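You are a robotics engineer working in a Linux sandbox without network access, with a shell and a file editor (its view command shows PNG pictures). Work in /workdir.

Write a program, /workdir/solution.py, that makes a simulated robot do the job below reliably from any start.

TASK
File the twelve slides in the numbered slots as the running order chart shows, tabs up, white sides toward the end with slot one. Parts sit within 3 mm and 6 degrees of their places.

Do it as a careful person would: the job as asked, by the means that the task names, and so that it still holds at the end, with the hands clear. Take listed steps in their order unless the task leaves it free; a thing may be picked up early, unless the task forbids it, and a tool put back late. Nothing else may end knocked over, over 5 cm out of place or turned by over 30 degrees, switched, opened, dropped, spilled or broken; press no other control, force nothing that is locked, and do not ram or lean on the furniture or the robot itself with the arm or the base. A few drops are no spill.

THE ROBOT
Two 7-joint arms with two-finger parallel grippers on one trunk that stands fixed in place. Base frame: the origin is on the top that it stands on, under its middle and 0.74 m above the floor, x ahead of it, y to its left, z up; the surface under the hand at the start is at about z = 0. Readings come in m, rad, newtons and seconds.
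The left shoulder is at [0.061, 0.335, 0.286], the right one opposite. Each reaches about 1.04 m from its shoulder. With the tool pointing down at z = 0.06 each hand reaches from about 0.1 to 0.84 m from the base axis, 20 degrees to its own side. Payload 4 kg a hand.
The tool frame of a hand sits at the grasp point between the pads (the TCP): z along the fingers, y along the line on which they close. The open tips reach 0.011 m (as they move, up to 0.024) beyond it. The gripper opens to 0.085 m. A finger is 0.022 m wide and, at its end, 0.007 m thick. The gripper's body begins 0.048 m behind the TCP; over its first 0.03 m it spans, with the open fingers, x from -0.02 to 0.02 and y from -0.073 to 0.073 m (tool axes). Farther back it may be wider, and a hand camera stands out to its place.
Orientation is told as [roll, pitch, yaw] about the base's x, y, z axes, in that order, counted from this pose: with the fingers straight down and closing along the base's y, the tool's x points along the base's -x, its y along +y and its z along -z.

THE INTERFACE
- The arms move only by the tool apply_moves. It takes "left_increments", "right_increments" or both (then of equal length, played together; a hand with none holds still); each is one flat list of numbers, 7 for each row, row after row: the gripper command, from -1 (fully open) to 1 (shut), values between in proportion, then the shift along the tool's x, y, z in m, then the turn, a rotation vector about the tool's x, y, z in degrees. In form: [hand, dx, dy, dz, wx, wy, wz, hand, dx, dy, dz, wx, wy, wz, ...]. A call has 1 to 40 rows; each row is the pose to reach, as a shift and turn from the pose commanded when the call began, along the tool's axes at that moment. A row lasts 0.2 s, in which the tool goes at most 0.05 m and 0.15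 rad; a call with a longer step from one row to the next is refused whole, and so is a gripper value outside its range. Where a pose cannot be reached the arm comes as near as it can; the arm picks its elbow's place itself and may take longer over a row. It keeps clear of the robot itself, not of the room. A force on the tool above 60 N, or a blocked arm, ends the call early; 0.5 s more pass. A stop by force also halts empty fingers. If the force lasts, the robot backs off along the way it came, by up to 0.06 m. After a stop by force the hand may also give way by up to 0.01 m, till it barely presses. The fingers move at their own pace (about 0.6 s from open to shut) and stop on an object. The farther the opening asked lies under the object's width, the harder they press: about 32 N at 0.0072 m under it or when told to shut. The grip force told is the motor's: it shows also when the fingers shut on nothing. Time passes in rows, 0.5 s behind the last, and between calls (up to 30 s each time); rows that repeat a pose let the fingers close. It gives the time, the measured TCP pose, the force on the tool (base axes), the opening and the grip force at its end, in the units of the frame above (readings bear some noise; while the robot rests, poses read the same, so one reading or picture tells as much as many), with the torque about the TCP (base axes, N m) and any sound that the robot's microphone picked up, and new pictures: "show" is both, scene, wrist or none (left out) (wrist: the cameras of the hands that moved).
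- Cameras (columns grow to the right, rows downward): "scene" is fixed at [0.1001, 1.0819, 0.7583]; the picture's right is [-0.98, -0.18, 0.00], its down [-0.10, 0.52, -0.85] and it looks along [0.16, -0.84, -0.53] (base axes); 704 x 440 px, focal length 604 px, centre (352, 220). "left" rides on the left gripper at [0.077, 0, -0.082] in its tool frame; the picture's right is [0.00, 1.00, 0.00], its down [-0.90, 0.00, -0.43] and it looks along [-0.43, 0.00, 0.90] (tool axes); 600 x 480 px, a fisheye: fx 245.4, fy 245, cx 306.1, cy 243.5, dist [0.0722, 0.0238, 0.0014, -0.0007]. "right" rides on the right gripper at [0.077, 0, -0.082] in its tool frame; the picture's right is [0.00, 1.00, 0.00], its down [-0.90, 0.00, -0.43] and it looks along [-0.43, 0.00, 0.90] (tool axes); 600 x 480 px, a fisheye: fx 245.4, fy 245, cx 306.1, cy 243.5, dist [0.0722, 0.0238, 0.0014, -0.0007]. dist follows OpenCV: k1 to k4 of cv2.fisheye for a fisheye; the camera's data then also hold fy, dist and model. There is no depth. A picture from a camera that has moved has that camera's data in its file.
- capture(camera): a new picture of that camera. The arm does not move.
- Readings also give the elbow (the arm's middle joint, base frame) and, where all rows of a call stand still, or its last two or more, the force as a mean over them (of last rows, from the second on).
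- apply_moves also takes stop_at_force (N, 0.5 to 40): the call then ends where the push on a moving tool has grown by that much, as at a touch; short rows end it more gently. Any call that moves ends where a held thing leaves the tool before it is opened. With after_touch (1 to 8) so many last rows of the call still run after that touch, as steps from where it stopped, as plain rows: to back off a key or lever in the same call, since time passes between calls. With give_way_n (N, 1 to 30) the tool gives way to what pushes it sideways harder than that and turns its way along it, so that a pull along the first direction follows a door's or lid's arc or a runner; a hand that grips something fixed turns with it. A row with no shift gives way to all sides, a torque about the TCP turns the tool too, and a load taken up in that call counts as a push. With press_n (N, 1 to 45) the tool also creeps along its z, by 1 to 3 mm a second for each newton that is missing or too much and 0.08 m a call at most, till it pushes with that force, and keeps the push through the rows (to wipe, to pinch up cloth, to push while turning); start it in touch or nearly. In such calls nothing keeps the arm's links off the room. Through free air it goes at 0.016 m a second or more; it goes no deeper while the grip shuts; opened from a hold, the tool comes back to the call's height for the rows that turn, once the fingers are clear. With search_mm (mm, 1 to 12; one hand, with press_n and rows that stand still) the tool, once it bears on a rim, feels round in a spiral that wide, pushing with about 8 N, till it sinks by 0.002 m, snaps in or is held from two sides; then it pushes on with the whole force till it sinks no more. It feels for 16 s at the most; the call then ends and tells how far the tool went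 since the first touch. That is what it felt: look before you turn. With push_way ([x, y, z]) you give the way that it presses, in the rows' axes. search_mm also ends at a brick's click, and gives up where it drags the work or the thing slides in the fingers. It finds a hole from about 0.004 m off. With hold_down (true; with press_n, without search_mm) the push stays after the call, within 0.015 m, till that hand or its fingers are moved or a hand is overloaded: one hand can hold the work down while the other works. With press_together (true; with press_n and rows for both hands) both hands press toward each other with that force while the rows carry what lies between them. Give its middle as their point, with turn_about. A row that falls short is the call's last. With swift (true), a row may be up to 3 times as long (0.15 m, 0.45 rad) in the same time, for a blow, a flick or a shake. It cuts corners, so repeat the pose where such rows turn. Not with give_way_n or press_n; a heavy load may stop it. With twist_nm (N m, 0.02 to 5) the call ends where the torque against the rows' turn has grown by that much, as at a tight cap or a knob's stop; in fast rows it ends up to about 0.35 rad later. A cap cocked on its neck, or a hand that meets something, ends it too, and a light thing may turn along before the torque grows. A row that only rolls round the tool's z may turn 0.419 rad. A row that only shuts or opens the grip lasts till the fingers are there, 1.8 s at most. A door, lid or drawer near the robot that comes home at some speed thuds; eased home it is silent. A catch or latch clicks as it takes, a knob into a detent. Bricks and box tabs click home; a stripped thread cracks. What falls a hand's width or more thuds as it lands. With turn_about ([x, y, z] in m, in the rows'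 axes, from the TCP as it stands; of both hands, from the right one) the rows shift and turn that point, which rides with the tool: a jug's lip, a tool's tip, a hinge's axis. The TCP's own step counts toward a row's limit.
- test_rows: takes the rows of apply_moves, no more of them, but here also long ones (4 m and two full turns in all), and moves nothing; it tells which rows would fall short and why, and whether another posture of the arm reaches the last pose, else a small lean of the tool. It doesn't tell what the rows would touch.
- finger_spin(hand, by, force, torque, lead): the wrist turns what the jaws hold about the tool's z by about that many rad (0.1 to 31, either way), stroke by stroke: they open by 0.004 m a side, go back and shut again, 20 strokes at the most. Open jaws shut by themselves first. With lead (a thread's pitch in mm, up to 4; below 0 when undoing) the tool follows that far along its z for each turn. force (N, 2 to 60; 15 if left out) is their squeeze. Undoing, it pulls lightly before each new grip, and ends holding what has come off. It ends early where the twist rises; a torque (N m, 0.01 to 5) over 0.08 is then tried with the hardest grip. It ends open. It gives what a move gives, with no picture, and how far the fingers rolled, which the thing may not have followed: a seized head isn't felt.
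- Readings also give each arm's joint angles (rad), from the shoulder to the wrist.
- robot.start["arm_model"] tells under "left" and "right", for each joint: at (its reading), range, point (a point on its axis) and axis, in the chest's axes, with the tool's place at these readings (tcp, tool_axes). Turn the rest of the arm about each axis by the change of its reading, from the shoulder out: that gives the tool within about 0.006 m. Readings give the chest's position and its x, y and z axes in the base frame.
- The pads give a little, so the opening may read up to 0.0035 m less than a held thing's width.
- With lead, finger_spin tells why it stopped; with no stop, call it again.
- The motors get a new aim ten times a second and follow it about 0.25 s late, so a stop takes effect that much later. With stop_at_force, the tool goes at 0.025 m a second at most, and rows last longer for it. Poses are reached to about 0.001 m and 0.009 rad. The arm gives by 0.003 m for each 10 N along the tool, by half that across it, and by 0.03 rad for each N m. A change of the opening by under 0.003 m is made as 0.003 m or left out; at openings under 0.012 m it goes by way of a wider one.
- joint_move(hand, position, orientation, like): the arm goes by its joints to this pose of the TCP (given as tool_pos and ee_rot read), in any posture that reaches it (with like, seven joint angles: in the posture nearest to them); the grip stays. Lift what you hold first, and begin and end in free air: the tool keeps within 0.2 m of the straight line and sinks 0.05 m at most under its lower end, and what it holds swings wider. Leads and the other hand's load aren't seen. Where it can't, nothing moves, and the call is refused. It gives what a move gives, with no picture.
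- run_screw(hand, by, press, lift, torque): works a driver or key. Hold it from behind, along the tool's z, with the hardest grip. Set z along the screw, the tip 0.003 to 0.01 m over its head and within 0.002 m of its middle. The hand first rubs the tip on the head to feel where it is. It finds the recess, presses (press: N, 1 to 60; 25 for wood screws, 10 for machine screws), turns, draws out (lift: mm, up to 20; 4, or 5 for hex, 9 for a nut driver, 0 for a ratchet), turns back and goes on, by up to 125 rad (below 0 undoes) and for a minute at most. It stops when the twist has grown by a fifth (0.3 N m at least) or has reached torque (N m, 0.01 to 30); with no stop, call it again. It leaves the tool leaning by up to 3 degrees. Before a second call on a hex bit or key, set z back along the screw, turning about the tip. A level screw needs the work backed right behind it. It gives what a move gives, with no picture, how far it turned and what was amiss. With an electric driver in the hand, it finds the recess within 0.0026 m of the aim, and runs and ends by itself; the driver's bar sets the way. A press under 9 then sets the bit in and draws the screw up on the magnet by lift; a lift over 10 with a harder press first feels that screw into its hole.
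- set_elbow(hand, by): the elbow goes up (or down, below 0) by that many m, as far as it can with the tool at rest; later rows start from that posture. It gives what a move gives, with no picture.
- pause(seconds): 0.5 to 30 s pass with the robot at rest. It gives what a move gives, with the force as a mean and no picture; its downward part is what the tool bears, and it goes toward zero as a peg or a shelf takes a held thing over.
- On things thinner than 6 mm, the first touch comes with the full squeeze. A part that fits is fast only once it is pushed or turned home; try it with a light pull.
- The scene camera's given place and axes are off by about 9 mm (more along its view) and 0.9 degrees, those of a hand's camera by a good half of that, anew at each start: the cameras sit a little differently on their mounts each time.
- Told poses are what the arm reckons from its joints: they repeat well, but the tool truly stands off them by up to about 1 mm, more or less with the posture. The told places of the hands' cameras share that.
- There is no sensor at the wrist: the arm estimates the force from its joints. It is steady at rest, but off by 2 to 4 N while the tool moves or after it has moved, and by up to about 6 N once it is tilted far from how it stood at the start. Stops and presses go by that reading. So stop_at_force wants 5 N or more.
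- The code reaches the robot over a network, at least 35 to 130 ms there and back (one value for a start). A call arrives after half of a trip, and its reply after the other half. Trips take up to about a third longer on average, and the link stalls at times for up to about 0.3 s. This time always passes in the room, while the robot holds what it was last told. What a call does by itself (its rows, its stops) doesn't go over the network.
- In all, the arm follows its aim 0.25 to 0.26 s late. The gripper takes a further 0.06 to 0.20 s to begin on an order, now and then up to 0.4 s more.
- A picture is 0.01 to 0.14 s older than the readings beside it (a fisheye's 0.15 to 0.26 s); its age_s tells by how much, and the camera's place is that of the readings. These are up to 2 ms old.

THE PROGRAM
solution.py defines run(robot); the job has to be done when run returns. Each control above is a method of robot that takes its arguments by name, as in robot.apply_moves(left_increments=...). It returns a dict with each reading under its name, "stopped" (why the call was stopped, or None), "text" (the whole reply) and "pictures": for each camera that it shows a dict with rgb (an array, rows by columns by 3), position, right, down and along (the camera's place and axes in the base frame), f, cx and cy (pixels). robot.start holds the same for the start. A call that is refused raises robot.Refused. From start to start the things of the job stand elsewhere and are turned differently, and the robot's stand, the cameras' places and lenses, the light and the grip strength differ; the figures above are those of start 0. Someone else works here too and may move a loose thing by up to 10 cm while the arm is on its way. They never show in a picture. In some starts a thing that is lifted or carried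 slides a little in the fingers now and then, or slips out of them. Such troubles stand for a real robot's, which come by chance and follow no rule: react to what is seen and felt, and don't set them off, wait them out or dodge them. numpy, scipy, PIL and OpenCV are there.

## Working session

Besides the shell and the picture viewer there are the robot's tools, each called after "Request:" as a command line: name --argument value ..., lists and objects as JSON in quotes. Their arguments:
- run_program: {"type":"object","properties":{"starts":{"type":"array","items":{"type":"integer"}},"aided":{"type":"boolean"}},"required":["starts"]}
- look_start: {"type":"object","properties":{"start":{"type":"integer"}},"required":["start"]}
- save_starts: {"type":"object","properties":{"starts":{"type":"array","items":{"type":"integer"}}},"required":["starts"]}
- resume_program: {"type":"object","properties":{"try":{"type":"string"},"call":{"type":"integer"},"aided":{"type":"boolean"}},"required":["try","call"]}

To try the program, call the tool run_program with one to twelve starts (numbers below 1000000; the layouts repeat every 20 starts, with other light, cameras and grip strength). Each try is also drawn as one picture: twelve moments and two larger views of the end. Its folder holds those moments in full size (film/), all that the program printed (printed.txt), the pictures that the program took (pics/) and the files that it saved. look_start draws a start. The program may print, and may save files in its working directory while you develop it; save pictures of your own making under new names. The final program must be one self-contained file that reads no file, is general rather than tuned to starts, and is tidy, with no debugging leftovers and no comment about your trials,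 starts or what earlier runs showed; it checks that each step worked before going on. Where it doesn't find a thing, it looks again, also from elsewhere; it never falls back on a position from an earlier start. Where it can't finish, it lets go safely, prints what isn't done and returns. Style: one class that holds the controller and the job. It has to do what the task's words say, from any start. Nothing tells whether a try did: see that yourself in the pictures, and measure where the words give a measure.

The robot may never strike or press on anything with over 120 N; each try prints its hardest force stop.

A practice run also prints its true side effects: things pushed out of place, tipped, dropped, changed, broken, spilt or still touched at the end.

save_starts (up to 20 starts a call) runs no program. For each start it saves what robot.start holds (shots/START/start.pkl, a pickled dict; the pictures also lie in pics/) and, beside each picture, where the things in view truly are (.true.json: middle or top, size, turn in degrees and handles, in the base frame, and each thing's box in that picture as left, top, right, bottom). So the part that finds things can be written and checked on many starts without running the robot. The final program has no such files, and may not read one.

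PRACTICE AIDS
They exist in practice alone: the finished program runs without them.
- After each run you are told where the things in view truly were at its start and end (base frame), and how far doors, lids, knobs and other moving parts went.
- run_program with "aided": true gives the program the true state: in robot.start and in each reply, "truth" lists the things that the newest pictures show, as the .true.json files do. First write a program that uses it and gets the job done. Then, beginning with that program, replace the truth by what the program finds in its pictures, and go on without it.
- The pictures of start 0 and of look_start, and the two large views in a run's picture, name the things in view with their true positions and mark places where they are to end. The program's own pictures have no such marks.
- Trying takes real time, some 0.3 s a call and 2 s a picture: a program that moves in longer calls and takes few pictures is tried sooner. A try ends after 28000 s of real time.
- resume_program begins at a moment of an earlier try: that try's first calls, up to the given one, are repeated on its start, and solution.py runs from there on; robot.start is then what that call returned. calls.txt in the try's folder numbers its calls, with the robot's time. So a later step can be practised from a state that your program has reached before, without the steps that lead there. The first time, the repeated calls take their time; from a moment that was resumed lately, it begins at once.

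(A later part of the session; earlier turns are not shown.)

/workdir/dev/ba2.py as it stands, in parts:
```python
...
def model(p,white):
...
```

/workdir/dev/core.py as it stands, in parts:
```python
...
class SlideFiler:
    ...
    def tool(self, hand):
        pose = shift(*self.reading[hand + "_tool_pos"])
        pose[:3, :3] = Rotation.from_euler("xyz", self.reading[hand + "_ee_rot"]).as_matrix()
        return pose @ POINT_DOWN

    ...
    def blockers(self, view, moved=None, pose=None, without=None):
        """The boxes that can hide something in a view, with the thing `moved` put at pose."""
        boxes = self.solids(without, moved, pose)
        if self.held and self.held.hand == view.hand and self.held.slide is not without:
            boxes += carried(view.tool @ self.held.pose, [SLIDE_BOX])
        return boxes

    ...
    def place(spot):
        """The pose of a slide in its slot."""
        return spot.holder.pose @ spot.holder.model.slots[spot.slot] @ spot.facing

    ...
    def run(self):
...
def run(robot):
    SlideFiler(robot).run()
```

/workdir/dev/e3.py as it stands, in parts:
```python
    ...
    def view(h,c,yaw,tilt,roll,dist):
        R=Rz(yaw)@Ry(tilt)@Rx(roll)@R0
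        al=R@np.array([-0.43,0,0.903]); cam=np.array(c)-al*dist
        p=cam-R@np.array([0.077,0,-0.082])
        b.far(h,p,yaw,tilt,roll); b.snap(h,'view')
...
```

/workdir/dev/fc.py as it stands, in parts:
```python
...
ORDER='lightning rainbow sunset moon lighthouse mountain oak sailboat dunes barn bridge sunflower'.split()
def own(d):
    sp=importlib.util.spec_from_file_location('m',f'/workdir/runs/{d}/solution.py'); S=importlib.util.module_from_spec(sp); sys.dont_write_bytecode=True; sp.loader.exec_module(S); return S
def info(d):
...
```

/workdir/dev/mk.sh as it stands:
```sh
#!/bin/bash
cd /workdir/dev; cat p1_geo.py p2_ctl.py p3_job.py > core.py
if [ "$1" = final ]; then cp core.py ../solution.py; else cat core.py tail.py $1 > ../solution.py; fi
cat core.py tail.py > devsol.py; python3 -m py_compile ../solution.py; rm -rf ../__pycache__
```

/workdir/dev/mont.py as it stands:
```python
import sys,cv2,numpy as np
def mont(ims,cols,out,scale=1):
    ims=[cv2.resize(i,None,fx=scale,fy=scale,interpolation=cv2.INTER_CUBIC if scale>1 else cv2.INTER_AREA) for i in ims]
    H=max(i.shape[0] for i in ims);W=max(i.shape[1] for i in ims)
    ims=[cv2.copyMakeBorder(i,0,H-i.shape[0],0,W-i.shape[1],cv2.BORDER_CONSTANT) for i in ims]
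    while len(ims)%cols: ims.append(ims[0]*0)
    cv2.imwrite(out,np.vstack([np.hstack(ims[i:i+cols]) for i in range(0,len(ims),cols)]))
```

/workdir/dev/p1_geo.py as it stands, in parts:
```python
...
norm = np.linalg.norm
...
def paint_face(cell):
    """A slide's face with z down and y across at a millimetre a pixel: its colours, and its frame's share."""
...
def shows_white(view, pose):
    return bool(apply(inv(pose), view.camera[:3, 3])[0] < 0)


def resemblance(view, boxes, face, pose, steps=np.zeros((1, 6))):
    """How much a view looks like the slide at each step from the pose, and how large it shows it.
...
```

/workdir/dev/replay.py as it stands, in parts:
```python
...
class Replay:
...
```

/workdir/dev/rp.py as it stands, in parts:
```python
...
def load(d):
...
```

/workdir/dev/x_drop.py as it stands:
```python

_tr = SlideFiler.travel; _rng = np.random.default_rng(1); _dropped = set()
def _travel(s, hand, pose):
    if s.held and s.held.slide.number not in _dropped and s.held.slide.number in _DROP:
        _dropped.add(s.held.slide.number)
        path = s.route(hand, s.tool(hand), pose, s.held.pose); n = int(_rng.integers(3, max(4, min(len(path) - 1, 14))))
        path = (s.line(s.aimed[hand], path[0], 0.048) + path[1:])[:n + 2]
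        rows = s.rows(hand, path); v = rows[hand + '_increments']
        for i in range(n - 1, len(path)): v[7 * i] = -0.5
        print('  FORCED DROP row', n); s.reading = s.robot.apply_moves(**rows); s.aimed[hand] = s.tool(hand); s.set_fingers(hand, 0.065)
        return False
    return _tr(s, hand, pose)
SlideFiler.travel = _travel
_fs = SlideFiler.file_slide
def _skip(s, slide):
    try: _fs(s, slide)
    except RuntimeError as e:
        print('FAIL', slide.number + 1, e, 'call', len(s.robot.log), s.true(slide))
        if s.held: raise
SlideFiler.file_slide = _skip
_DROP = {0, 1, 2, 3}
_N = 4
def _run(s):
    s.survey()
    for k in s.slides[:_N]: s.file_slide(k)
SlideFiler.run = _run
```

```bash
cd /workdir/runs; for d in 014_start0 014_start1; do echo == $d; grep -v "fit #" $d/printed.txt | grep -v '^\s*$' | cut -c1-220; done
```

```text
== 014_start0
  CAL left True 5 [-2.3 -4.8 -6.7] [-0.03  0.41 -0.08] [0.2558 0.2971] -78.8
  CAL right True 5 [-4.3  4.2  3.6] [-0.38 -0.45  0.51] [ 0.3419 -0.2022] -65.7
  ORDER [7, 0, 10, 4, 2, 11, 3, 9, 1, 8, 5, 6] OK flipped []
SLIDE 1 call 50 left white lean 0 t 87
   hold #58 ok 1 sh 1.00 best 0.90 d [0.1 0.2 0.8] [-0.1  0.2 -0. ]
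  insert file 1  call 60
  FORCED DROP row 8
   SOUND ['heard: thud']
Slide 1 slipped out of the fingers; looking for it.
   inspect #65 guess 0.80 [ 0.446 -0.072  0.002] -> 0.88 [ 0.447 -0.072  0.   ]
  FOUND call 73 [ 4.465e-01 -7.170e-02  4.000e-04] n [ 0.02  0.03 -1.  ] up [0.89 0.46 0.03] true [0.447, -0.073, 0.002] yaw -63.0 tilt 90 z [0.0, 0.003] cpu 5
  PICK call 74 right tool tilt 20 z in slide [ 0.94  0.34 -0.  ] held True force [-1.4, 0.0, 3.7] gap 0.0499
  LAY call 78 [ 0.46  -0.12   0.002] [ 0.5  -0.87  0.  ] cpu 27
   inspect #85 guess 0.86 [ 0.458 -0.12  -0.005] -> 0.90 [ 0.459 -0.12   0.001]
  FOUND call 92 [ 0.4588 -0.1199  0.0011] n [-0.01 -0.04 -1.  ] up [ 0.51 -0.86  0.03] true [0.459, -0.12, 0.002] yaw -151.0 tilt 90 z [0.0, 0.003] cpu 5
  PICK call 93 right tool tilt 55 z in slide [ 0.57 -0.   -0.82] held True force [0.6, -0.1, 4.0] gap 0.0499
  insert file 16  call 98
   hold #99 ok 1 sh 0.91 best 0.73 d [ 0.2 -0.2 -0.7] [-0.1  0.2 -0.3]
   hold #102 ok 1 sh 0.91 best 0.81 d [-0.1  0.2  0.1] [-0.   0.1 -0.3]
   seat #108 0.85
SLIDE 1 call 110 right white lean 0 t 227
   hold #118 ok 1 sh 1.00 best 0.90 d [-0.4 -0.8 -0.8] [0.  0.5 0. ]
  insert file 1  call 120
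   hold #121 ok 1 sh 0.98 best 0.92 d [0.3 0.2 0.1] [0.1 0.  0.1]
   hold #124 ok 1 sh 0.99 best 0.91 d [ 0.   0.  -0.2] [-0.2  0.  -0.2]
   seat #130 0.85
SLIDE 2 call 132 right white lean 0 t 254
   hold #140 ok 1 sh 1.00 best 0.89 d [-0.   0.7 -0.1] [-0.6  0.  -0.3]
  insert file 2  call 142
  FORCED DROP row 8
   SOUND ['heard: thud']
Slide 2 slipped out of the fingers; looking for it.
solution.py:581: RuntimeWarning: divide by zero encountered in divide
  return colours / np.sqrt((colours ** 2 + noise ** 2).sum(1, keepdims=True))
solution.py:593: RuntimeWarning: invalid value encountered in matmul
  return ((pattern(seen, 0.04) @ pattern(expected, 0).T).max(1),
   inspect #150 guess 0.62 [ 0.353  0.092 -0.028] -> 0.88 [0.356 0.117 0.002]
  FOUND call 157 [0.3556 0.1171 0.0017] n [-0.    0.04 -1.  ] up [-0.05 -1.   -0.04] true [0.356, 0.116, 0.002] yaw 177.0 tilt 90 z [0.0, 0.003] cpu 7
  PICK call 159 right tool tilt 0 z in slide [1. 0. 0.] held True force [-0.4, 1.7, 2.1] gap 0.0499
  LAY call 163 [0.3   0.12  0.002] [-0.87 -0.5   0.  ] cpu 2
   inspect #171 guess 0.86 [ 0.298  0.121 -0.005] -> 0.90 [0.299 0.12  0.001]
  FOUND call 178 [0.2989 0.12   0.001 ] n [ 0.02  0.   -1.  ] up [-0.86 -0.51 -0.02] true [0.299, 0.12, 0.002] yaw 120.0 tilt 90 z [0.0, 0.003] cpu 4
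  PICK call 180 right tool tilt 46 z in slide [ 0.69  0.   -0.72] held True force [-3.2, -0.6, 2.8] gap 0.0499
  insert rack 1  call 185
   hold #186 ok 1 sh 0.86 best 0.81 d [ 1.3  0.6 -0.9] [-0.2 -1.5 -0.1]
   hold #189 ok 1 sh 0.89 best 0.83 d [-0.7 -0.2  0. ] [-0.2 -0.8 -0.1]
   [191] stop: stopped in row 4 (right hand): the force on the tool changed by as much as was asked; the commanded pose now l
   hold #194 ok 1 sh 0.91 best 0.84 d [ 0.5  0.5 -0.2] [ 0.2 -0.3  0.3]
   seat #200 0.89
SLIDE 2 call 202 right white lean 0 t 395
   hold #210 ok 1 sh 0.99 best 0.88 d [-0.1  1.2 -0.2] [-0.5  0.  -0.3]
  insert file 2  call 212
   hold #213 ok 1 sh 0.97 best 0.89 d [-0.3 -1.1 -0.2] [0.  0.3 0. ]
   hold #216 ok 1 sh 0.95 best 0.62 d [-0.1  0.   0.2] [ 0.  -0.2 -0.1]
   seat #222 0.85
SLIDE 3 call 225 left white lean 0 t 431
   hold #233 ok 1 sh 1.00 best 0.92 d [0.3 0.8 0.4] [ 0.1  0.  -0. ]
  insert file 3  call 235
  FORCED DROP row 11
   SOUND ['heard: thud']
Slide 3 slipped out of the fingers; looking for it.
   inspect #240 guess 0.89 [ 0.507 -0.14  -0.006] -> 0.91 [ 0.506 -0.139  0.   ]
  FOUND call 247 [ 0.5062 -0.1388  0.    ] n [-0.01  0.02  1.  ] up [ 0.75 -0.66  0.02] true [0.506, -0.139, 0.002] yaw 48.0 tilt 90 z [0.0, 0.003] cpu 5
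  PICK call 248 right tool tilt 46 z in slide [-0.69  0.   -0.72] held True force [1.0, 0.7, 2.3] gap 0.0499
  insert rack 5  call 253
   hold #254 ok 1 sh 0.90 best 0.89 d [0.7 0.2 0.1] [ 0.1 -0.3 -0.1]
   hold #257 ok 1 sh 0.92 best 0.91 d [-0.1 -0.2  0.3] [0.  0.1 0.1]
   seat #263 0.89
SLIDE 3 call 266 left white lean 0 t 509
   hold #275 ok 1 sh 1.00 best 0.92 d [-0.4  0.8 -0.1] [0.1 0.1 0. ]
  insert file 3  call 277
   hold #278 ok 1 sh 0.99 best 0.93 d [ 0.2 -0.2  0.1] [ 0.1 -0.3  0.3]
   hold #281 ok 1 sh 0.95 best 0.83 d [-0.1  0.3  0.1] [-0.  -0.1 -0.1]
   seat #287 0.83
SLIDE 4 call 290 right white lean 0 t 551
   hold #299 ok 1 sh 1.00 best 0.87 d [-0.1  0.5  0.1] [-0.4  0.1 -0.1]
  insert file 4  call 301
  FORCED DROP row 13
Slide 4 slipped out of the fingers; looking for it.
   inspect #306 guess 0.86 [ 0.401  0.151 -0.002] -> 0.89 [0.402 0.15  0.001]
  FOUND call 313 [0.402  0.1503 0.0015] n [-0.03 -0.03 -1.  ] up [-0.09 -1.    0.04] true [0.402, 0.15, 0.002] yaw 175.0 tilt 90 z [0.0, 0.003] cpu 4
  PICK call 315 right tool tilt 35 z in slide [ 0.82  0.   -0.57] held True force [-0.4, -0.5, 2.8] gap 0.0499
  insert rack 1  call 320
   hold #321 ok 1 sh 0.85 best 0.81 d [-0.5  1.7 -0.3] [ 0.8 -0.2  0.1]
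   hold #324 ok 1 sh 0.81 best 0.82 d [ 0.1  0.3 -0.2] [ 0.2 -0.3 -0.2]
   seat #330 0.90
SLIDE 4 call 332 right white lean 0 t 633
   hold #340 ok 1 sh 0.71 best 0.70 d [-0.7 -0.4  4.9] [0.4 3.9 0.1]
  insert file 4  call 342
   hold #343 ok 1 sh 0.95 best 0.85 d [ 3.  -0.1 -4.9] [-0.5  3.5 -0.2]
   hold #346 ok 1 sh 0.97 best 0.79 d [ 0.4  0.1 -0.4] [-0.2 -0.1 -0.1]
   [348] stop: stopped in row 8 (right hand): the force on the tool changed by as much as was asked; the commanded pose now l
   hold #351 ok 1 sh 0.73 best 0.36 d [-0.4  0.   0.1] [-0.2  0.4 -0.2]
   [353] stop: stopped in row 8 (right hand): the force on the tool changed by as much as was asked; the commanded pose now l
   hold #356 ok 1 sh 0.76 best 0.34 d [-0.  -0.4 -0. ] [-0.5  0.  -0.5]
   [358] stop: stopped in row 8 (right hand): the force on the tool changed by as much as was asked; the commanded pose now l
   hold #361 ok 1 sh 0.76 best 0.37 d [-0.4 -0.2 -0.3] [-0.5  1.1 -0.4]
   [363] stop: stopped in row 9 (right hand): the force on the tool changed by as much as was asked; the commanded pose now l
  insert file 16  call 367
   hold #368 ok 1 sh 0.75 best 0.31 d [-0.   0.1  0.6] [-0.2  0.3 -0.3]
The file is not where it was; looking for it.
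  insert file 16  call 373
   hold #374 ok 1 sh 0.71 best 0.31 d [ 0.2 -0.1 -0.2] [-0.1 -0.1 -0.2]
The file is not where it was; looking for it.
  insert file 16  call 379
   hold #380 ok 1 sh 0.99 best 0.82 d [ 0.7  0.4 -0.4] [ 1.  -1.   0.9]
   hold #383 ok 1 sh 1.00 best 0.84 d [ 0.2  0.2 -0.1] [0.3 0.  0.4]
   seat #389 0.81
SLIDE 4 call 391 right white lean 0 t 704
   hold #399 ok 1 sh 1.00 best 0.86 d [ 0.4 -0.1 -0.4] [ 0.   0.8 -0.1]
  insert file 4  call 401
   hold #402 ok 1 sh 0.95 best 0.87 d [ 0.4 -0.1 -0.3] [-0.1  0.  -0.1]
   hold #405 ok 1 sh 0.96 best 0.85 d [ 0.1 -0.2  0.4] [-0.1 -0.4 -0.1]
   seat #411 0.89
  cpu 88.3 calls 412
== 014_start1
  CAL left True 5 [ 0.5 -2.5 -2.3] [-0.47  0.27 -0.29] [0.3163 0.3213] -64.3
  CAL right True 5 [ 2.2  0.  -8.8] [-0.2   0.83 -0.05] [ 0.3045 -0.2008] -87.1
  ORDER [7, 0, 10, 4, 2, 11, 3, 9, 1, 8, 5, 6] OK flipped []
SLIDE 1 call 53 left white lean 0 t 90
   hold #61 ok 1 sh 0.96 best 0.91 d [ 0.2 -0.  -0.4] [-0.2  0.3 -0.2]
  insert file 1  call 63
  FORCED DROP row 7
   SOUND ['heard: thud']
Slide 1 slipped out of the fingers; looking for it.
solution.py:581: RuntimeWarning: divide by zero encountered in divide
  return colours / np.sqrt((colours ** 2 + noise ** 2).sum(1, keepdims=True))
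solution.py:593: RuntimeWarning: invalid value encountered in matmul
  return ((pattern(seen, 0.04) @ pattern(expected, 0).T).max(1),
solution.py:581: RuntimeWarning: invalid value encountered in divide
  return colours / np.sqrt((colours ** 2 + noise ** 2).sum(1, keepdims=True))
   inspect #70 guess 0.65 [0.311 0.078 0.046] -> 0.50 [0.31  0.076 0.037]
   inspect #79 guess 0.62 [ 0.341 -0.018  0.001] -> 0.92 [ 0.34  -0.017  0.002]
  FOUND call 87 [ 0.3397 -0.0169  0.0022] n [ 0.02  0.   -1.  ] up [0.79 0.61 0.02] true [0.34, -0.016, 0.002] yaw -53.0 tilt 90 z [0.0, 0.003] cpu 14
  PICK call 88 right tool tilt 0 z in slide [ 1. -0. -0.] held True force [0.3, -0.7, 3.0] gap 0.0502
  LAY call 92 [ 0.42  -0.08   0.002] [ 0.5  -0.87  0.  ] cpu 1
   inspect #99 guess 0.87 [ 0.419 -0.08   0.   ] -> 0.92 [ 0.419 -0.08   0.002]
  FOUND call 106 [ 0.4191 -0.0804  0.0016] n [-0.01 -0.01 -1.  ] up [ 0.5  -0.87  0.  ] true [0.42, -0.08, 0.002] yaw -150.0 tilt 90 z [0.0, 0.003] cpu 5
  PICK call 107 right tool tilt 55 z in slide [ 0.57 -0.   -0.82] held True force [-1.4, 0.6, 1.9] gap 0.0502
  insert file 1  call 112
   hold #113 ok 1 sh 0.84 best 0.88 d [ 0.5  1.  -0.3] [ 0.6  0.1 -0.1]
   hold #116 ok 1 sh 0.84 best 0.88 d [-0.1 -0.  -0.1] [ 0.2 -0.  -0.3]
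   seat #122 0.91
SLIDE 2 call 124 right dark lean 0 t 223
   hold #132 ok 1 sh 0.84 best 0.80 d [-0.3 -0.3 -0.1] [-0.2  0.   0.1]
  insert file 2  call 134
  FORCED DROP row 5
Slide 2 slipped out of the fingers; looking for it.
   inspect #142 guess 0.64 [0.32  0.071 0.04 ] -> 0.09 [0.309 0.071 0.023]
   inspect #159 guess 0.61 [0.399 0.244 0.036] -> 0.51 [0.406 0.252 0.026]
   inspect #168 guess 0.66 [0.537 0.128 0.009] -> 0.35 [0.536 0.126 0.007]
FAIL 2 slide 2 could not be found call 175 true [0.236, 0.267, 0.025] yaw -150.0 tilt 90 z [0.0, 0.05]
SLIDE 3 call 176 left white lean 0 t 351
   hold #184 ok 1 sh 1.00 best 0.88 d [-0.3  0.5 -0.7] [-0.4  0.3 -0.2]
  insert file 3  call 186
  FORCED DROP row 9
Slide 3 slipped out of the fingers; looking for it.
   inspect #204 guess 0.88 [ 0.425 -0.119  0.001] -> 0.92 [ 0.425 -0.119  0.003]
  FOUND call 212 [ 0.4252 -0.1188  0.0025] n [ 0.01  0.01 -1.  ] up [0.93 0.36 0.01] true [0.426, -0.118, 0.002] yaw -69.0 tilt 90 z [0.0, 0.003] cpu 32
  PICK call 214 left tool tilt 0 z in slide [ 1. -0. -0.] held True force [-0.1, 2.4, 3.1] gap 0.0502
  LAY call 218 [ 0.42  -0.12   0.002] [ 0.5  -0.87  0.  ] cpu 1
   inspect #226 guess 0.88 [ 0.418 -0.121  0.002] -> 0.92 [ 0.419 -0.121  0.002]
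  FOUND call 233 [ 0.4188 -0.1207  0.0019] n [ 0.01  0.   -1.  ] up [ 0.5  -0.87  0.  ] true [0.419, -0.12, 0.002] yaw -150.0 tilt 90 z [0.0, 0.003] cpu 6
  PICK call 234 right tool tilt 46 z in slide [ 0.69  0.   -0.72] held True force [-0.3, 1.1, 2.4] gap 0.0502
  insert rack 1  call 239
   hold #240 ok 1 sh 0.87 best 0.93 d [-0.9  0.8 -0.7] [ 0.   0.1 -0.2]
   hold #243 ok 1 sh 0.84 best 0.94 d [ 0.5 -0.  -0.2] [0.  0.3 0.1]
The rack is not where it was; looking for it.
  insert rack 1  call 249
   hold #250 ok 1 sh 0.95 best 0.93 d [ 0.2 -0.1  0.2] [ 0.  -1.2 -0.2]
   hold #253 ok 1 sh 0.73 best 0.94 d [ 0.3 -0.1 -0.2] [0.  0.2 0. ]
The rack is not where it was; looking for it.
  insert rack 1  call 259
   hold #260 ok 1 sh 0.88 best 0.93 d [-0.5  0.1  0.2] [-0.   0.2  0. ]
   hold #263 ok 1 sh 0.86 best 0.94 d [ 0.2  0.2 -0.5] [-0.1  1.1 -0.2]
The rack is not where it was; looking for it.
  insert rack 1  call 269
   hold #270 ok 1 sh 0.94 best 0.93 d [-0.2  0.   0.2] [ 0.  -0.4 -0.1]
   hold #273 ok 1 sh 0.86 best 0.94 d [-0.3 -0.4  0.1] [ 0.2  0.4 -0.1]
The rack is not where it was; looking for it.
  insert rack 1  call 279
   hold #280 ok 1 sh 0.97 best 0.93 d [-0.1  0.   0.2] [-0.3 -0.4 -0.1]
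   hold #283 ok 1 sh 0.87 best 0.94 d [ 0.7  0.1 -0. ] [ 0.1  1.  -0.1]
The rack is not where it was; looking for it.
  insert rack 1  call 289
   hold #290 ok 1 sh 0.92 best 0.93 d [-0.5  0.1 -0.1] [-0.2 -0.6 -0.1]
   hold #293 ok 1 sh 0.80 best 0.94 d [0.1 0.1 0. ] [ 0.2  0.5 -0.1]
The rack is not where it was; looking for it.
  insert rack 1  call 299
   hold #300 ok 1 sh 0.92 best 0.93 d [-0.1 -0.2  0. ] [-0.  -0.7 -0.1]
   hold #303 ok 1 sh 0.84 best 0.94 d [ 0.4  0.1 -0.3] [-0.   0.4 -0.1]
The rack is not where it was; looking for it.
  insert rack 1  call 309
   hold #310 ok 1 sh 0.93 best 0.93 d [-0.5 -0.1  0.3] [-0.1 -0.4 -0.1]
   hold #313 ok 1 sh 0.81 best 0.94 d [ 0.2  0.  -0. ] [ 0.1  0.5 -0.2]
The rack is not where it was; looking for it.
  insert rack 1  call 319
   hold #320 ok 1 sh 0.93 best 0.93 d [-0.1  0.4  0.1] [ 0.  -0.6 -0.1]
   hold #323 ok 1 sh 0.84 best 0.94 d [ 0.4 -0.4  0. ] [-0.   0.8 -0. ]
The rack is not where it was; looking for it.
  insert rack 1  call 329
   hold #330 ok 1 sh 0.90 best 0.93 d [-0.  -0.1  0.1] [-0.  -0.5 -0.1]
   hold #333 ok 1 sh 0.83 best 0.94 d [-0.3  0.4 -0.4] [-0.   0.6  0. ]
The rack is not where it was; looking for it.
  insert rack 1  call 339
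   hold #340 ok 1 sh 0.94 best 0.93 d [-0.3 -0.2  0.6] [ 0.1 -0.7  0.1]
   hold #343 ok 1 sh 0.82 best 0.94 d [ 0.5  0.1 -0.6] [-0.1  0.6 -0. ]
The rack is not where it was; looking for it.
  insert rack 1  call 349
   hold #350 ok 1 sh 0.94 best 0.93 d [-0.3  0.   0.4] [-0.1 -0.6 -0.2]
   hold #353 ok 1 sh 0.81 best 0.94 d [ 0.3 -0.1 -0.7] [ 0.   0.8 -0. ]
The rack is not where it was; looking for it.
  insert rack 1  call 359
   hold #360 ok 1 sh 0.91 best 0.93 d [0.  0.1 0.3] [-0.  -0.7 -0. ]
   hold #363 ok 1 sh 0.83 best 0.94 d [ 0.1  0.1 -0. ] [ 0.1  0.5 -0.1]
The rack is not where it was; looking for it.
  insert rack 1  call 369
   hold #370 ok 1 sh 0.94 best 0.93 d [-0.4  0.   0.2] [-0.1 -0.7 -0.2]
   hold #373 ok 1 sh 0.77 best 0.94 d [ 0.   0.1 -0.1] [0.1 0.4 0. ]
The rack is not where it was; looking for it.
  insert rack 1  call 379
   hold #380 ok 1 sh 0.96 best 0.93 d [-0.  -0.1  0.3] [-0.  -0.4  0.1]
   hold #383 ok 1 sh 0.85 best 0.94 d [ 0.5 -0.3 -0.2] [-0.   0.5 -0.1]
The rack is not where it was; looking for it.
  insert rack 1  call 389
   hold #390 ok 1 sh 0.94 best 0.93 d [-0.4  0.4  0.1] [ 0.1 -0.7 -0.1]
   hold #393 ok 1 sh 0.85 best 0.94 d [0.1 0.  0.3] [-0.   0.4 -0. ]
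The rack is not where it was; looking for it.
  insert rack 1  call 399
   hold #400 ok 1 sh 0.97 best 0.93 d [ 0.  0. -0.] [ 0.  -0.9 -0. ]
   hold #403 ok 1 sh 0.84 best 0.94 d [-0.1 -0.2 -0.2] [0.  0.4 0.1]
The rack is not where it was; looking for it.
  insert rack 1  call 409
   hold #410 ok 1 sh 0.93 best 0.93 d [ 0.3 -0.   0.1] [-0.1 -1.3  0.1]
   hold #413 ok 1 sh 0.77 best 0.94 d [-0.1 -0.2 -0.3] [ 0.1  0.6 -0.2]
The rack is not where it was; looking for it.
  insert rack 1  call 419
   hold #420 ok 1 sh 0.93 best 0.93 d [0.1 0.1 0.2] [ 0.  -1.1  0.1]
   hold #423 ok 1 sh 0.73 best 0.94 d [0.  0.2 0.1] [-0.1  0.5  0.1]
The rack is not where it was; looking for it.
FAIL 3 slide 3 would not go into its slot call 428 true [0.294, 0.267, 0.212] yaw 158.0 tilt 54 z [0.196, 0.228]
Traceback (most recent call last):
  File "solution.py", line 1557, in run
    j = _Dev(r); j.run()
                 ~~~~~^^
  File "solution.py", line 1586, in _run
    for k in s.slides[:_N]: s.file_slide(k)
                            ~~~~~~~~~~~~^^^
  File "solution.py", line 1577, in _skip
    try: _fs(s, slide)
         ~~~^^^^^^^^^^
  File "solution.py", line 1467, in file_slide
    raise RuntimeError(f"slide {slide.number + 1} would not go into its slot")
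RuntimeError: slide 3 would not go into its slot
  cpu 140.5 calls 428
```

```bash
cd /workdir/dev; cat > pv.py <<'E'
import sys,pickle,cv2,numpy as np
from mont import mont
L=pickle.load(open(f'/workdir/runs/{sys.argv[1]}/log.pkl','rb')); full=sys.argv[2]=='full'; ims=[]
for n in map(int,sys.argv[2+full:]):
    p=list(L[n][2]['pictures'].values())[0]; im=cv2.imdecode(p['rgb'],1)[...,::-1].copy()
    if not full: im=cv2.resize(im[130:400,170:440],None,fx=2,fy=2,interpolation=cv2.INTER_CUBIC)
    cv2.putText(im,str(n),(5,20),0,.7,(0,255,255),2); ims.append(im)
mont(ims,3,'/tmp/m.png')
E
python3 pv.py 014_start0 330 333 340 343 346 351; python3 - <<'E'
import pickle
L=pickle.load(open('/workdir/runs/014_start0/log.pkl','rb'))
for i in range(328,382):
    o=L[i][2]
    if o and o.get('truth') and o.get('pictures'):
        print(i,[(t['name'][:6],t['centre'],t['yaw'],t['tilt']) for t in o['truth'] if t['name'] in('moon slide','sunset slide')], o['right_tool_pos'],o['right_ee_rot'],o['right_finger_gap'])
E
grep -A3 "fit #33[0-9]\|fit #34[0-9]" ../runs/014_start0/printed.txt | head -30
```

```text
   fit #330 rack pin 1.00 sh 1.00 n 102 d [ 0.6 -0.4  0.1] [-0.2  0.  -0.1]
   seat #330 0.90
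SLIDE 4 call 332 right white lean 0 t 633
   fit #333 rack pin 1.00 sh 1.00 n 109 d [0.3 0.3 0.3] [-0.   0.   0.1]
   hold #340 ok 1 sh 0.71 best 0.70 d [-0.7 -0.4  4.9] [0.4 3.9 0.1]
  insert file 4  call 342
   hold #343 ok 1 sh 0.95 best 0.85 d [ 3.  -0.1 -4.9] [-0.5  3.5 -0.2]
   fit #343 file pin 1.00 sh 1.00 n 84 d [-0.1 -0.6  0.9] [-0.  -0.1  0.2]
   hold #346 ok 1 sh 0.97 best 0.79 d [ 0.4  0.1 -0.4] [-0.2 -0.1 -0.1]
   fit #346 file pin 1.00 sh 1.00 n 82 d [-0.8  0.3 -0.6] [-0.  0. -0.]
   [348] stop: stopped in row 8 (right hand): the force on the tool changed by as much as was asked; the commanded pose now l
   hold #351 ok 1 sh 0.73 best 0.36 d [-0.4  0.   0.1] [-0.2  0.4 -0.2]
   fit #351 file pin 1.00 sh 1.00 n 82 d [0.7 0.4 0.5] [-0.1 -0.1  0. ]Traceback (most recent call last):
  File "<stdin>", line 6, in <module>
KeyError: 'right_tool_pos'
```

View /tmp/m.png

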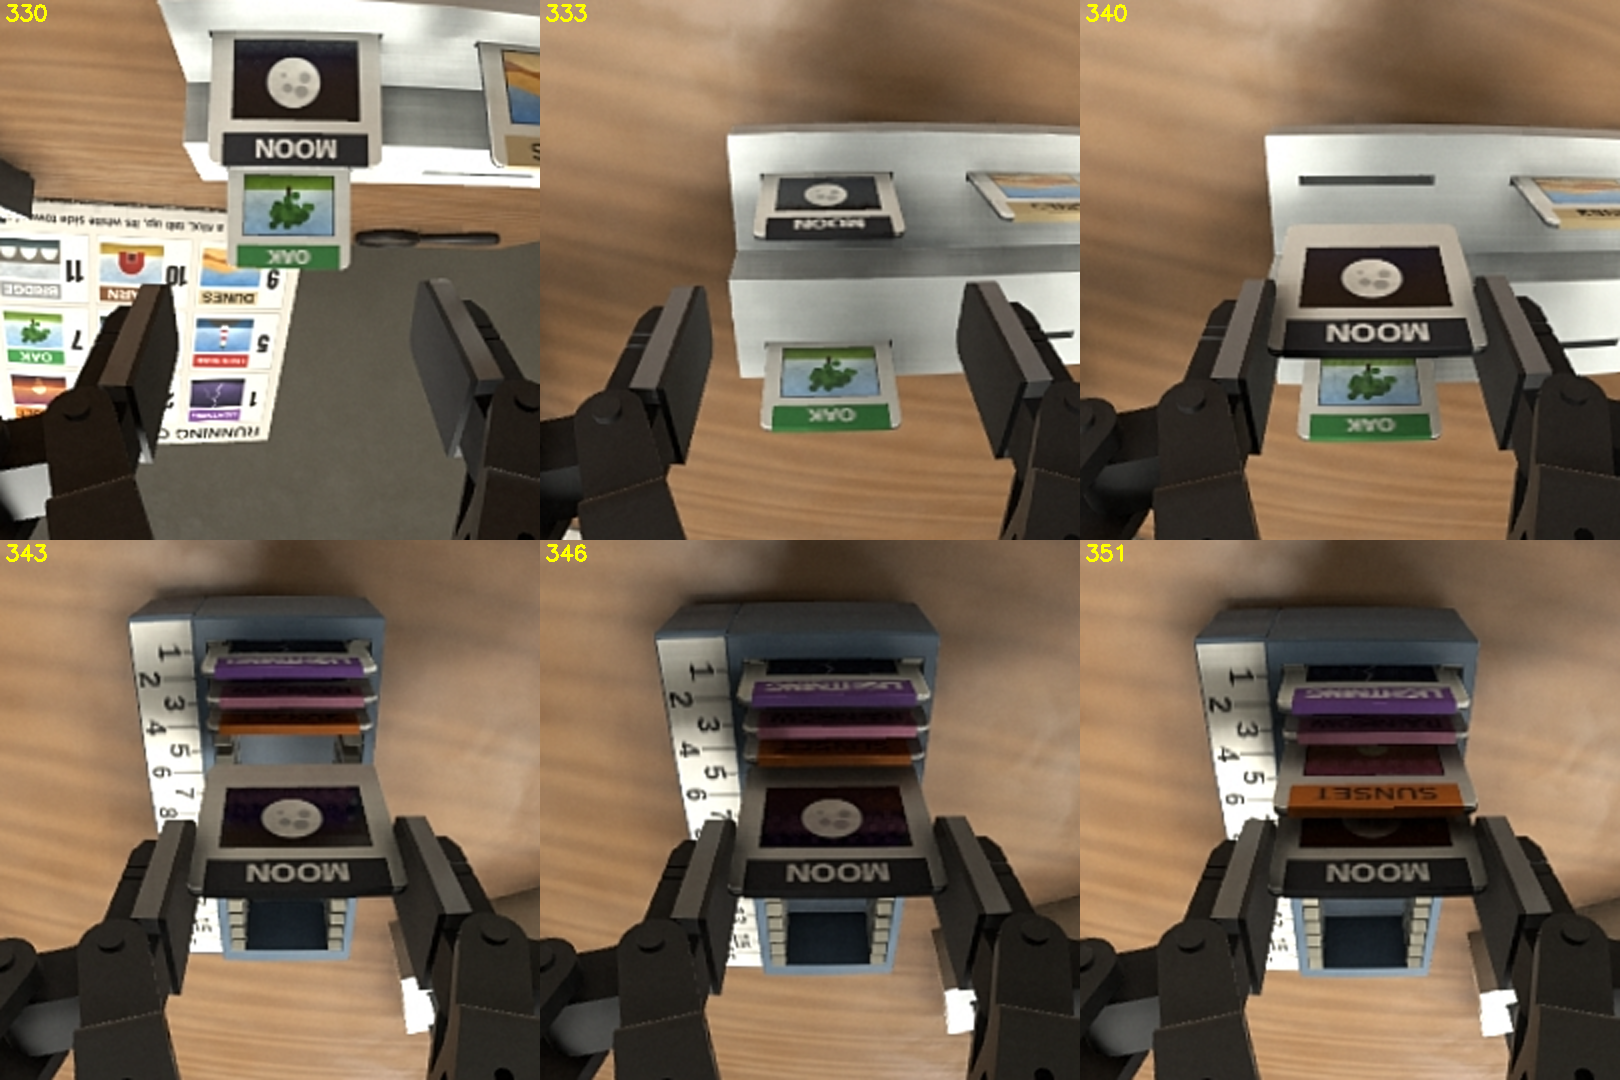

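```bash
cd /workdir/dev; python3 - <<'E'
import pickle
L=pickle.load(open('/workdir/runs/014_start1/log.pkl','rb'))
print([i for i in range(134,260) if L[i][0]=='capture'])
E
grep "fit #2[45][0-9]" ../runs/014_start1/printed.txt | head -20; python3 pv.py 014_start1 full 142 151 154 159 240 243
```

```text
[139, 142, 145, 148, 151, 155, 159, 162, 165, 168, 171, 174, 177, 184, 190, 193, 196, 200, 204, 208, 211, 226, 229, 232, 240, 243, 246, 250, 253, 256]
   fit #240 rack pin 1.00 sh 1.00 n 96 d [-0.5  0.8  0.1] [0.1 0.  0.2]
   fit #243 rack pin 0.70 sh 0.78 n 50 d [ 0.3 -0.3  0. ] [-0.   0.2 -0. ]
   fit #243 rack pin 0.67 sh 0.77 n 49 d [ 0.4 -0.3 -0. ] [0.  0.1 0.1]
   fit #243 rack pin 0.70 sh 0.78 n 50 d [-0.5 -0.2 -0.1] [-0.1  0.6 -0.3]
   fit #246 rack pin 1.00 sh 1.00 n 110 d [-4.8 -5.1 -0.1] [ 0.1  0.4 -2.2]
   fit #246 rack pin 0.36 sh 0.64 n 66 d [ 0.2 -4.4  1.4] [-0.2 -0.5  1.7]
   fit #246 rack pin 0.10 sh 0.54 n 67 d [-1.8  0.1  0.4] [-0.1  0.  -2.3]
   fit #250 rack pin 1.00 sh 1.00 n 98 d [1.  0.3 0.1] [0.1 0.  0.1]
   fit #253 rack pin 0.72 sh 0.80 n 53 d [-0.8  0.1 -0.7] [-0.1  0.1 -0.1]
   fit #253 rack pin 0.72 sh 0.80 n 53 d [-0.5  0.  -0.8] [-0.1  0.1 -0. ]
   fit #253 rack pin 0.72 sh 0.80 n 54 d [-0.9  0.  -0.8] [-0.1  0.3 -0.2]
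   fit #256 rack pin 1.00 sh 1.00 n 110 d [-1.7 -6.5  0.1] [ 0.1  0.3 -2.3]
   fit #256 rack pin 0.31 sh 0.62 n 64 d [-0.3 -4.3  1.1] [-0.2 -0.3  1.7]Traceback (most recent call last):
  File "/workdir/dev/pv.py", line 5, in <module>
    p=list(L[n][2]['pictures'].values())[0]; im=cv2.imdecode(p['rgb'],1)[...,::-1].copy()
      ~~~~~~~~~~~~~~~~~~~~~~~~~~~~~~~~~~^^^
IndexError: list index out of range
```

View /tmp/m.png

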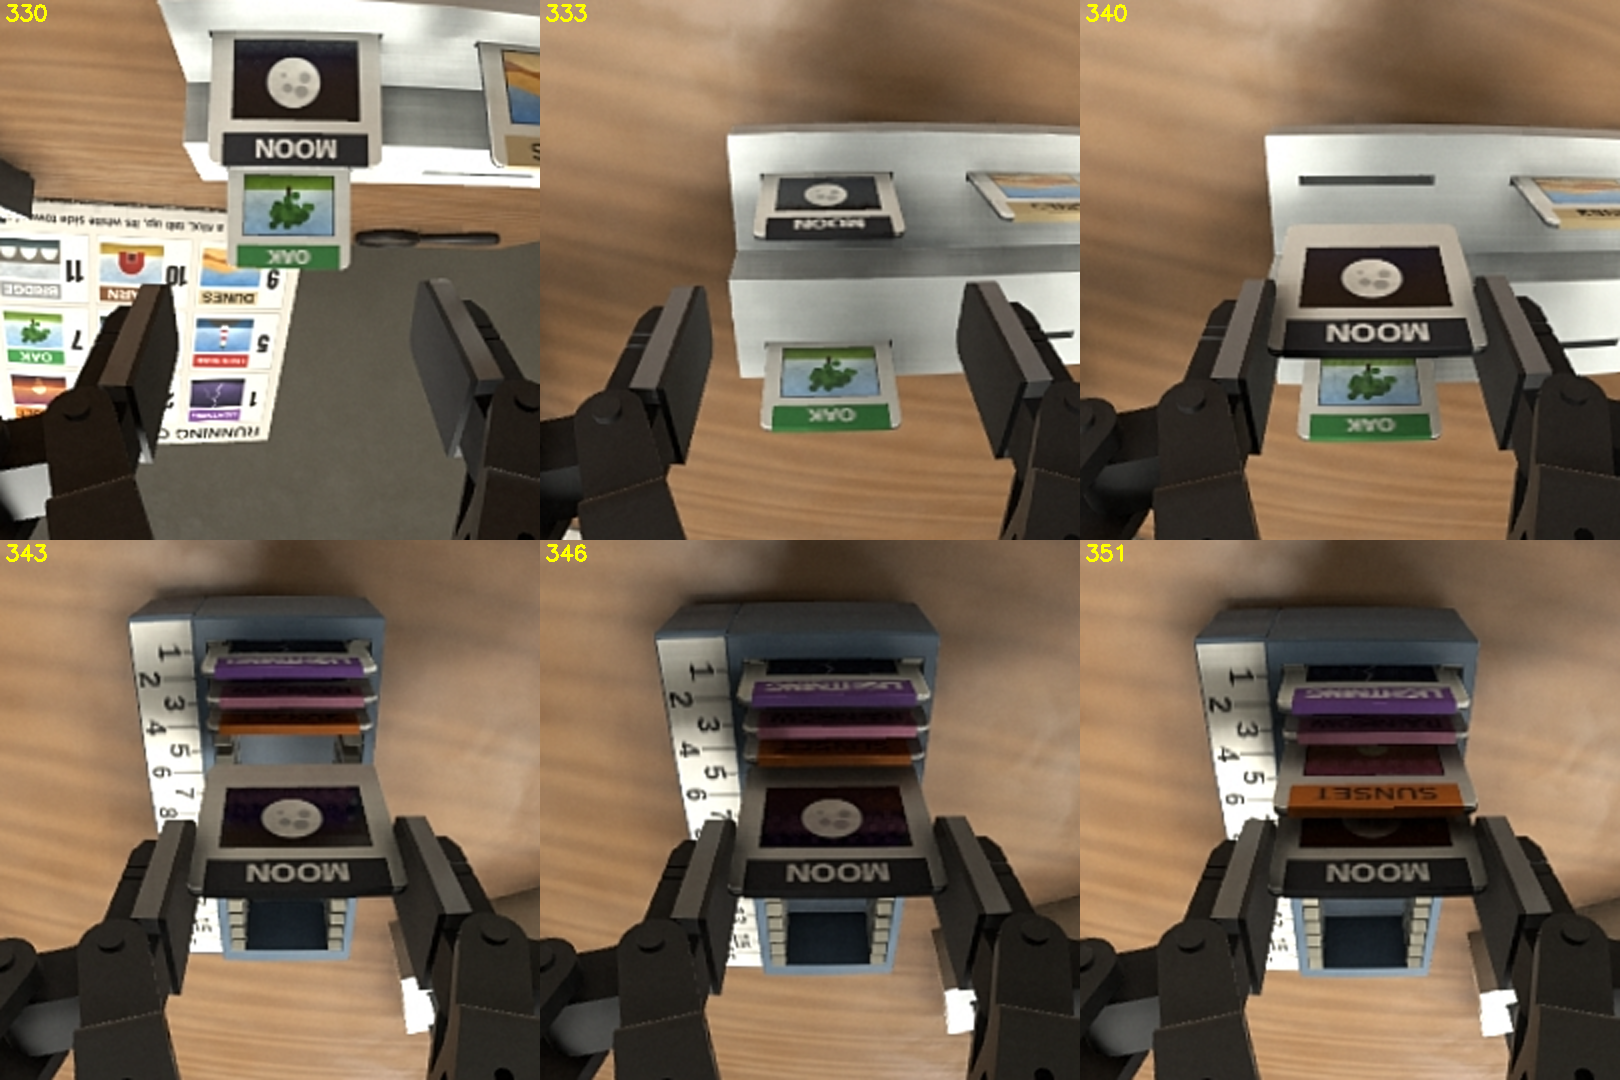

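```bash
cd /workdir/dev; python3 pv.py 014_start1 full 139 142 151 159 240 243 && echo ok
```

```text
ok
```

View /tmp/m.png

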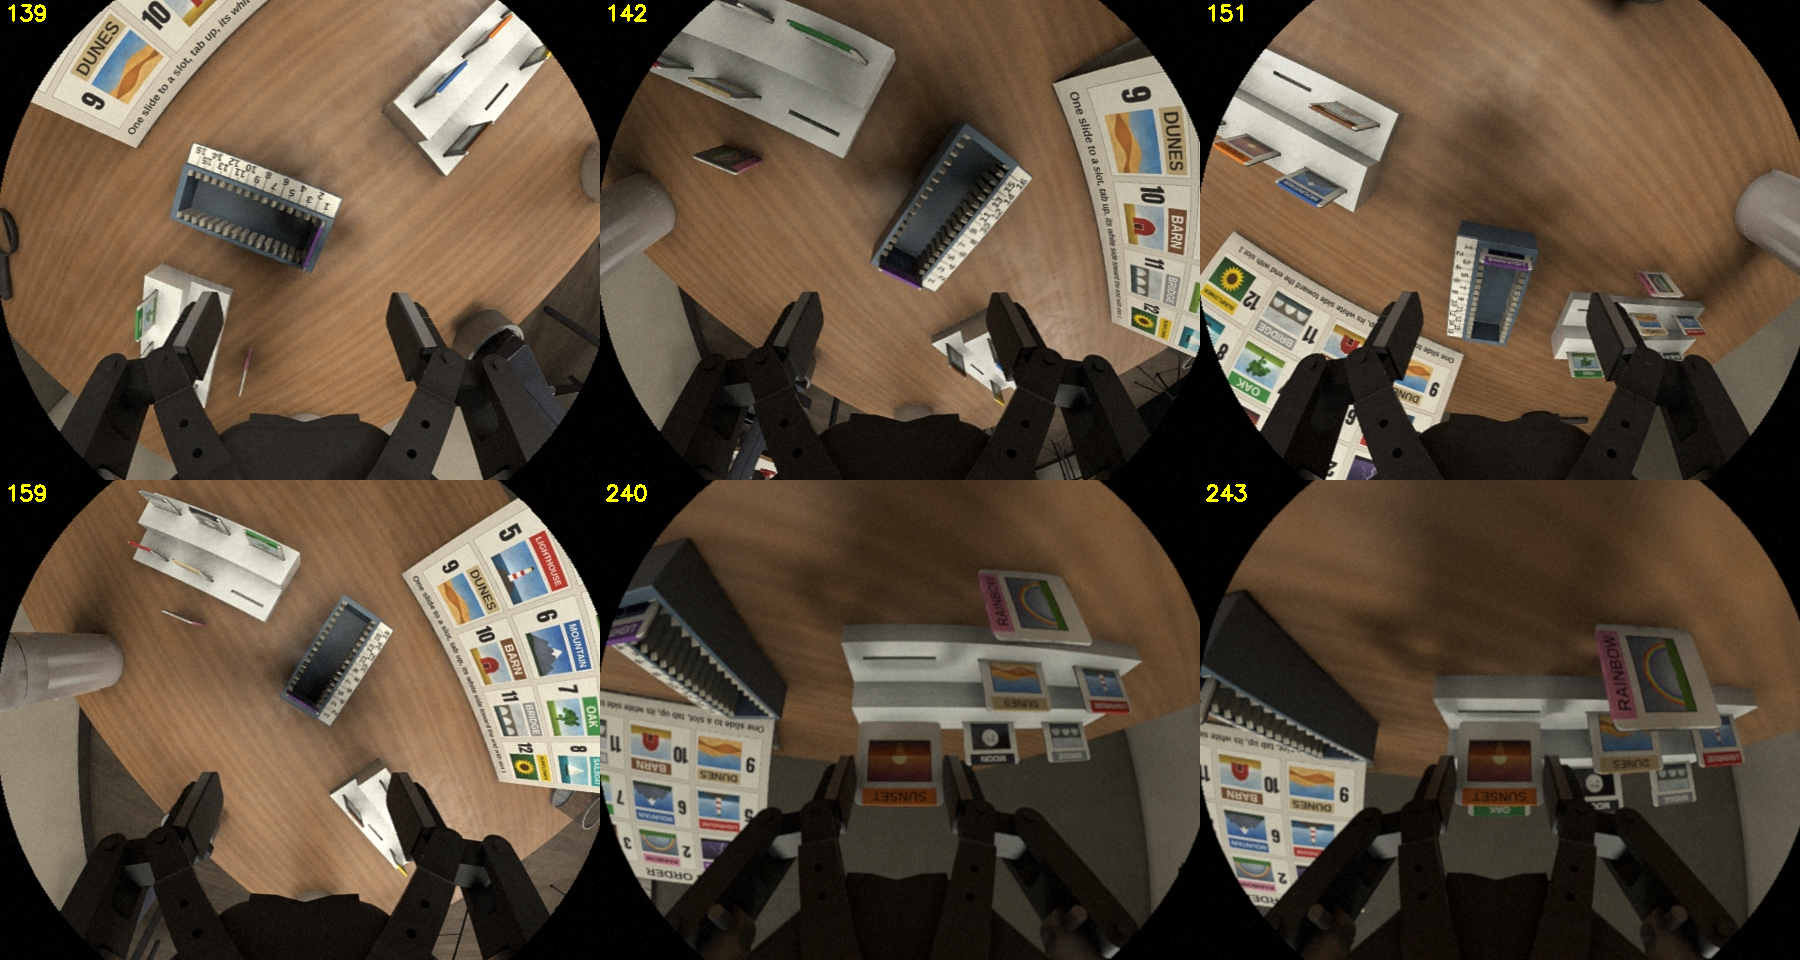

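```bash
cd /workdir/dev; sed -i 's/pattern(expected, 0).T/pattern(expected, 0.001).T/' p1_geo.py; ./mk.sh x_drop.py; cat > ln.py <<'E'
from fc import *
def collect(d):
    c=f'/tmp/ln_{d}.pkl'
    if os.path.exists(c): return pickle.load(open(c,'rb'))
    S=own(d); r=Replay(d); out=[]
    class J(S._Dev):
        def confirm(s,view,thing):
            ok=super().confirm(view,thing)
            if ok and s.slides and not s.held and thing.content:
                k=min(thing.content.values(),key=lambda k:np.linalg.norm(s.place(k)[:2,3]-view.tool[:2,3]-view.tool[:2,2]*.02))
                if thing is s.file: k=max(thing.content.values(),key=lambda k:k.slot)
                t=[t for t in r.all[view.no][2].get('truth',[]) if t['name']==ORDER[k.number]+' slide']
                v=S.Record(**{a:x for a,x in vars(view).items() if a not in('image','fits')}); v.png=r.all[view.no][2]['pictures'][view.hand]['rgb']
                if t: out.append((v,s.place(k),s.blockers(view,without=k),t[0],k.number,thing.model.name,thing.model.depth))
            return ok
    with contextlib.redirect_stdout(io.StringIO()):
        try:
            if d[:3]>='014': S._Dev=J; S._Rec=lambda x:x; S._pk=N.Record(dump=lambda *a:0); os.chdir('/tmp'); S.run(r)
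            else: J(r).run()
        except (Diverged,Exception) as e: pass
    pickle.dump(out,open(c,'wb')); return out
if __name__=='__main__':
  E=[]
  for d in sys.argv[1:]:
    cells,white,V=info(d)
    for v,pose,boxes,t,k,name,depth in collect(d):
        v.image=cv2.GaussianBlur(np.asarray(cv2.imdecode(v.png,1),np.float32),(0,0),0.6); v.white=white[v.hand]
        pivot=.025-depth/2; L=np.radians(np.arange(-9,9.1,1.)); steps=np.array([[pivot*l,y,0,0,l,0] for l in L for y in(-.001,0,.001)])
        s,size=N.resemblance(v,boxes,N.paint_face(cells[k]),pose,steps); s=s.reshape(-1,3).max(1); l=np.degrees(L[s.argmax()])
        E.append((l,s.max(),s.max()-s[9]))
        if abs(l)>1.5 or t['tilt']>1 or s.max()<.7: print(d,v.no,k+1,name,'white' if N.shows_white(v,pose) else 'dark','size %.2f lean'%size,l.round(),'true',t['tilt'],'score %.2f upright %.2f'%(s.max(),s[9]))
  E=np.array(E); print(len(E),E.mean(0),E.std(0))
E
python3 ln.py $(cd ../runs; ls -d 013* | grep -v start28) 014_start0 014_start1
```

```text
Still running in the background as job /tmp/bash_jobs.1000/47f15a9aa16e (pid 4448)./workdir/runs/014_start0/solution.py:581: RuntimeWarning: divide by zero encountered in divide
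  return colours / np.sqrt((colours ** 2 + noise ** 2).sum(1, keepdims=True))
/workdir/runs/014_start0/solution.py:593: RuntimeWarning: invalid value encountered in matmul
  return ((pattern(seen, 0.04) @ pattern(expected, 0).T).max(1),
/workdir/runs/014_start0/solution.py:581: RuntimeWarning: divide by zero encountered in divide
  return colours / np.sqrt((colours ** 2 + noise ** 2).sum(1, keepdims=True))
/workdir/runs/014_start0/solution.py:593: RuntimeWarning: invalid value encountered in matmul
  return ((pattern(seen, 0.04) @ pattern(expected, 0).T).max(1),
/workdir/runs/014_start1/solution.py:581: RuntimeWarning: divide by zero encountered in divide
  return colours / np.sqrt((colours ** 2 + noise ** 2).sum(1, keepdims=True))
/workdir/runs/014_start1/solution.py:593: RuntimeWarning: invalid value encountered in matmul
  return ((pattern(seen, 0.04) @ pattern(expected, 0).T).max(1),
/workdir/runs/014_start1/solution.py:581: RuntimeWarning: invalid value encountered in divide
  return colours / np.sqrt((colours ** 2 + noise ** 2).sum(1, keepdims=True))
/workdir/runs/014_start1/solution.py:581: RuntimeWarning: divide by zero encountered in divide
  return colours / np.sqrt((colours ** 2 + noise ** 2).sum(1, keepdims=True))
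/workdir/runs/014_start1/solution.py:593: RuntimeWarning: invalid value encountered in matmul
  return ((pattern(seen, 0.04) @ pattern(expected, 0).T).max(1),
/workdir/runs/014_start1/solution.py:581: RuntimeWarning: invalid value encountered in divide
  return colours / np.sqrt((colours ** 2 + noise ** 2).sum(1, keepdims=True))
```

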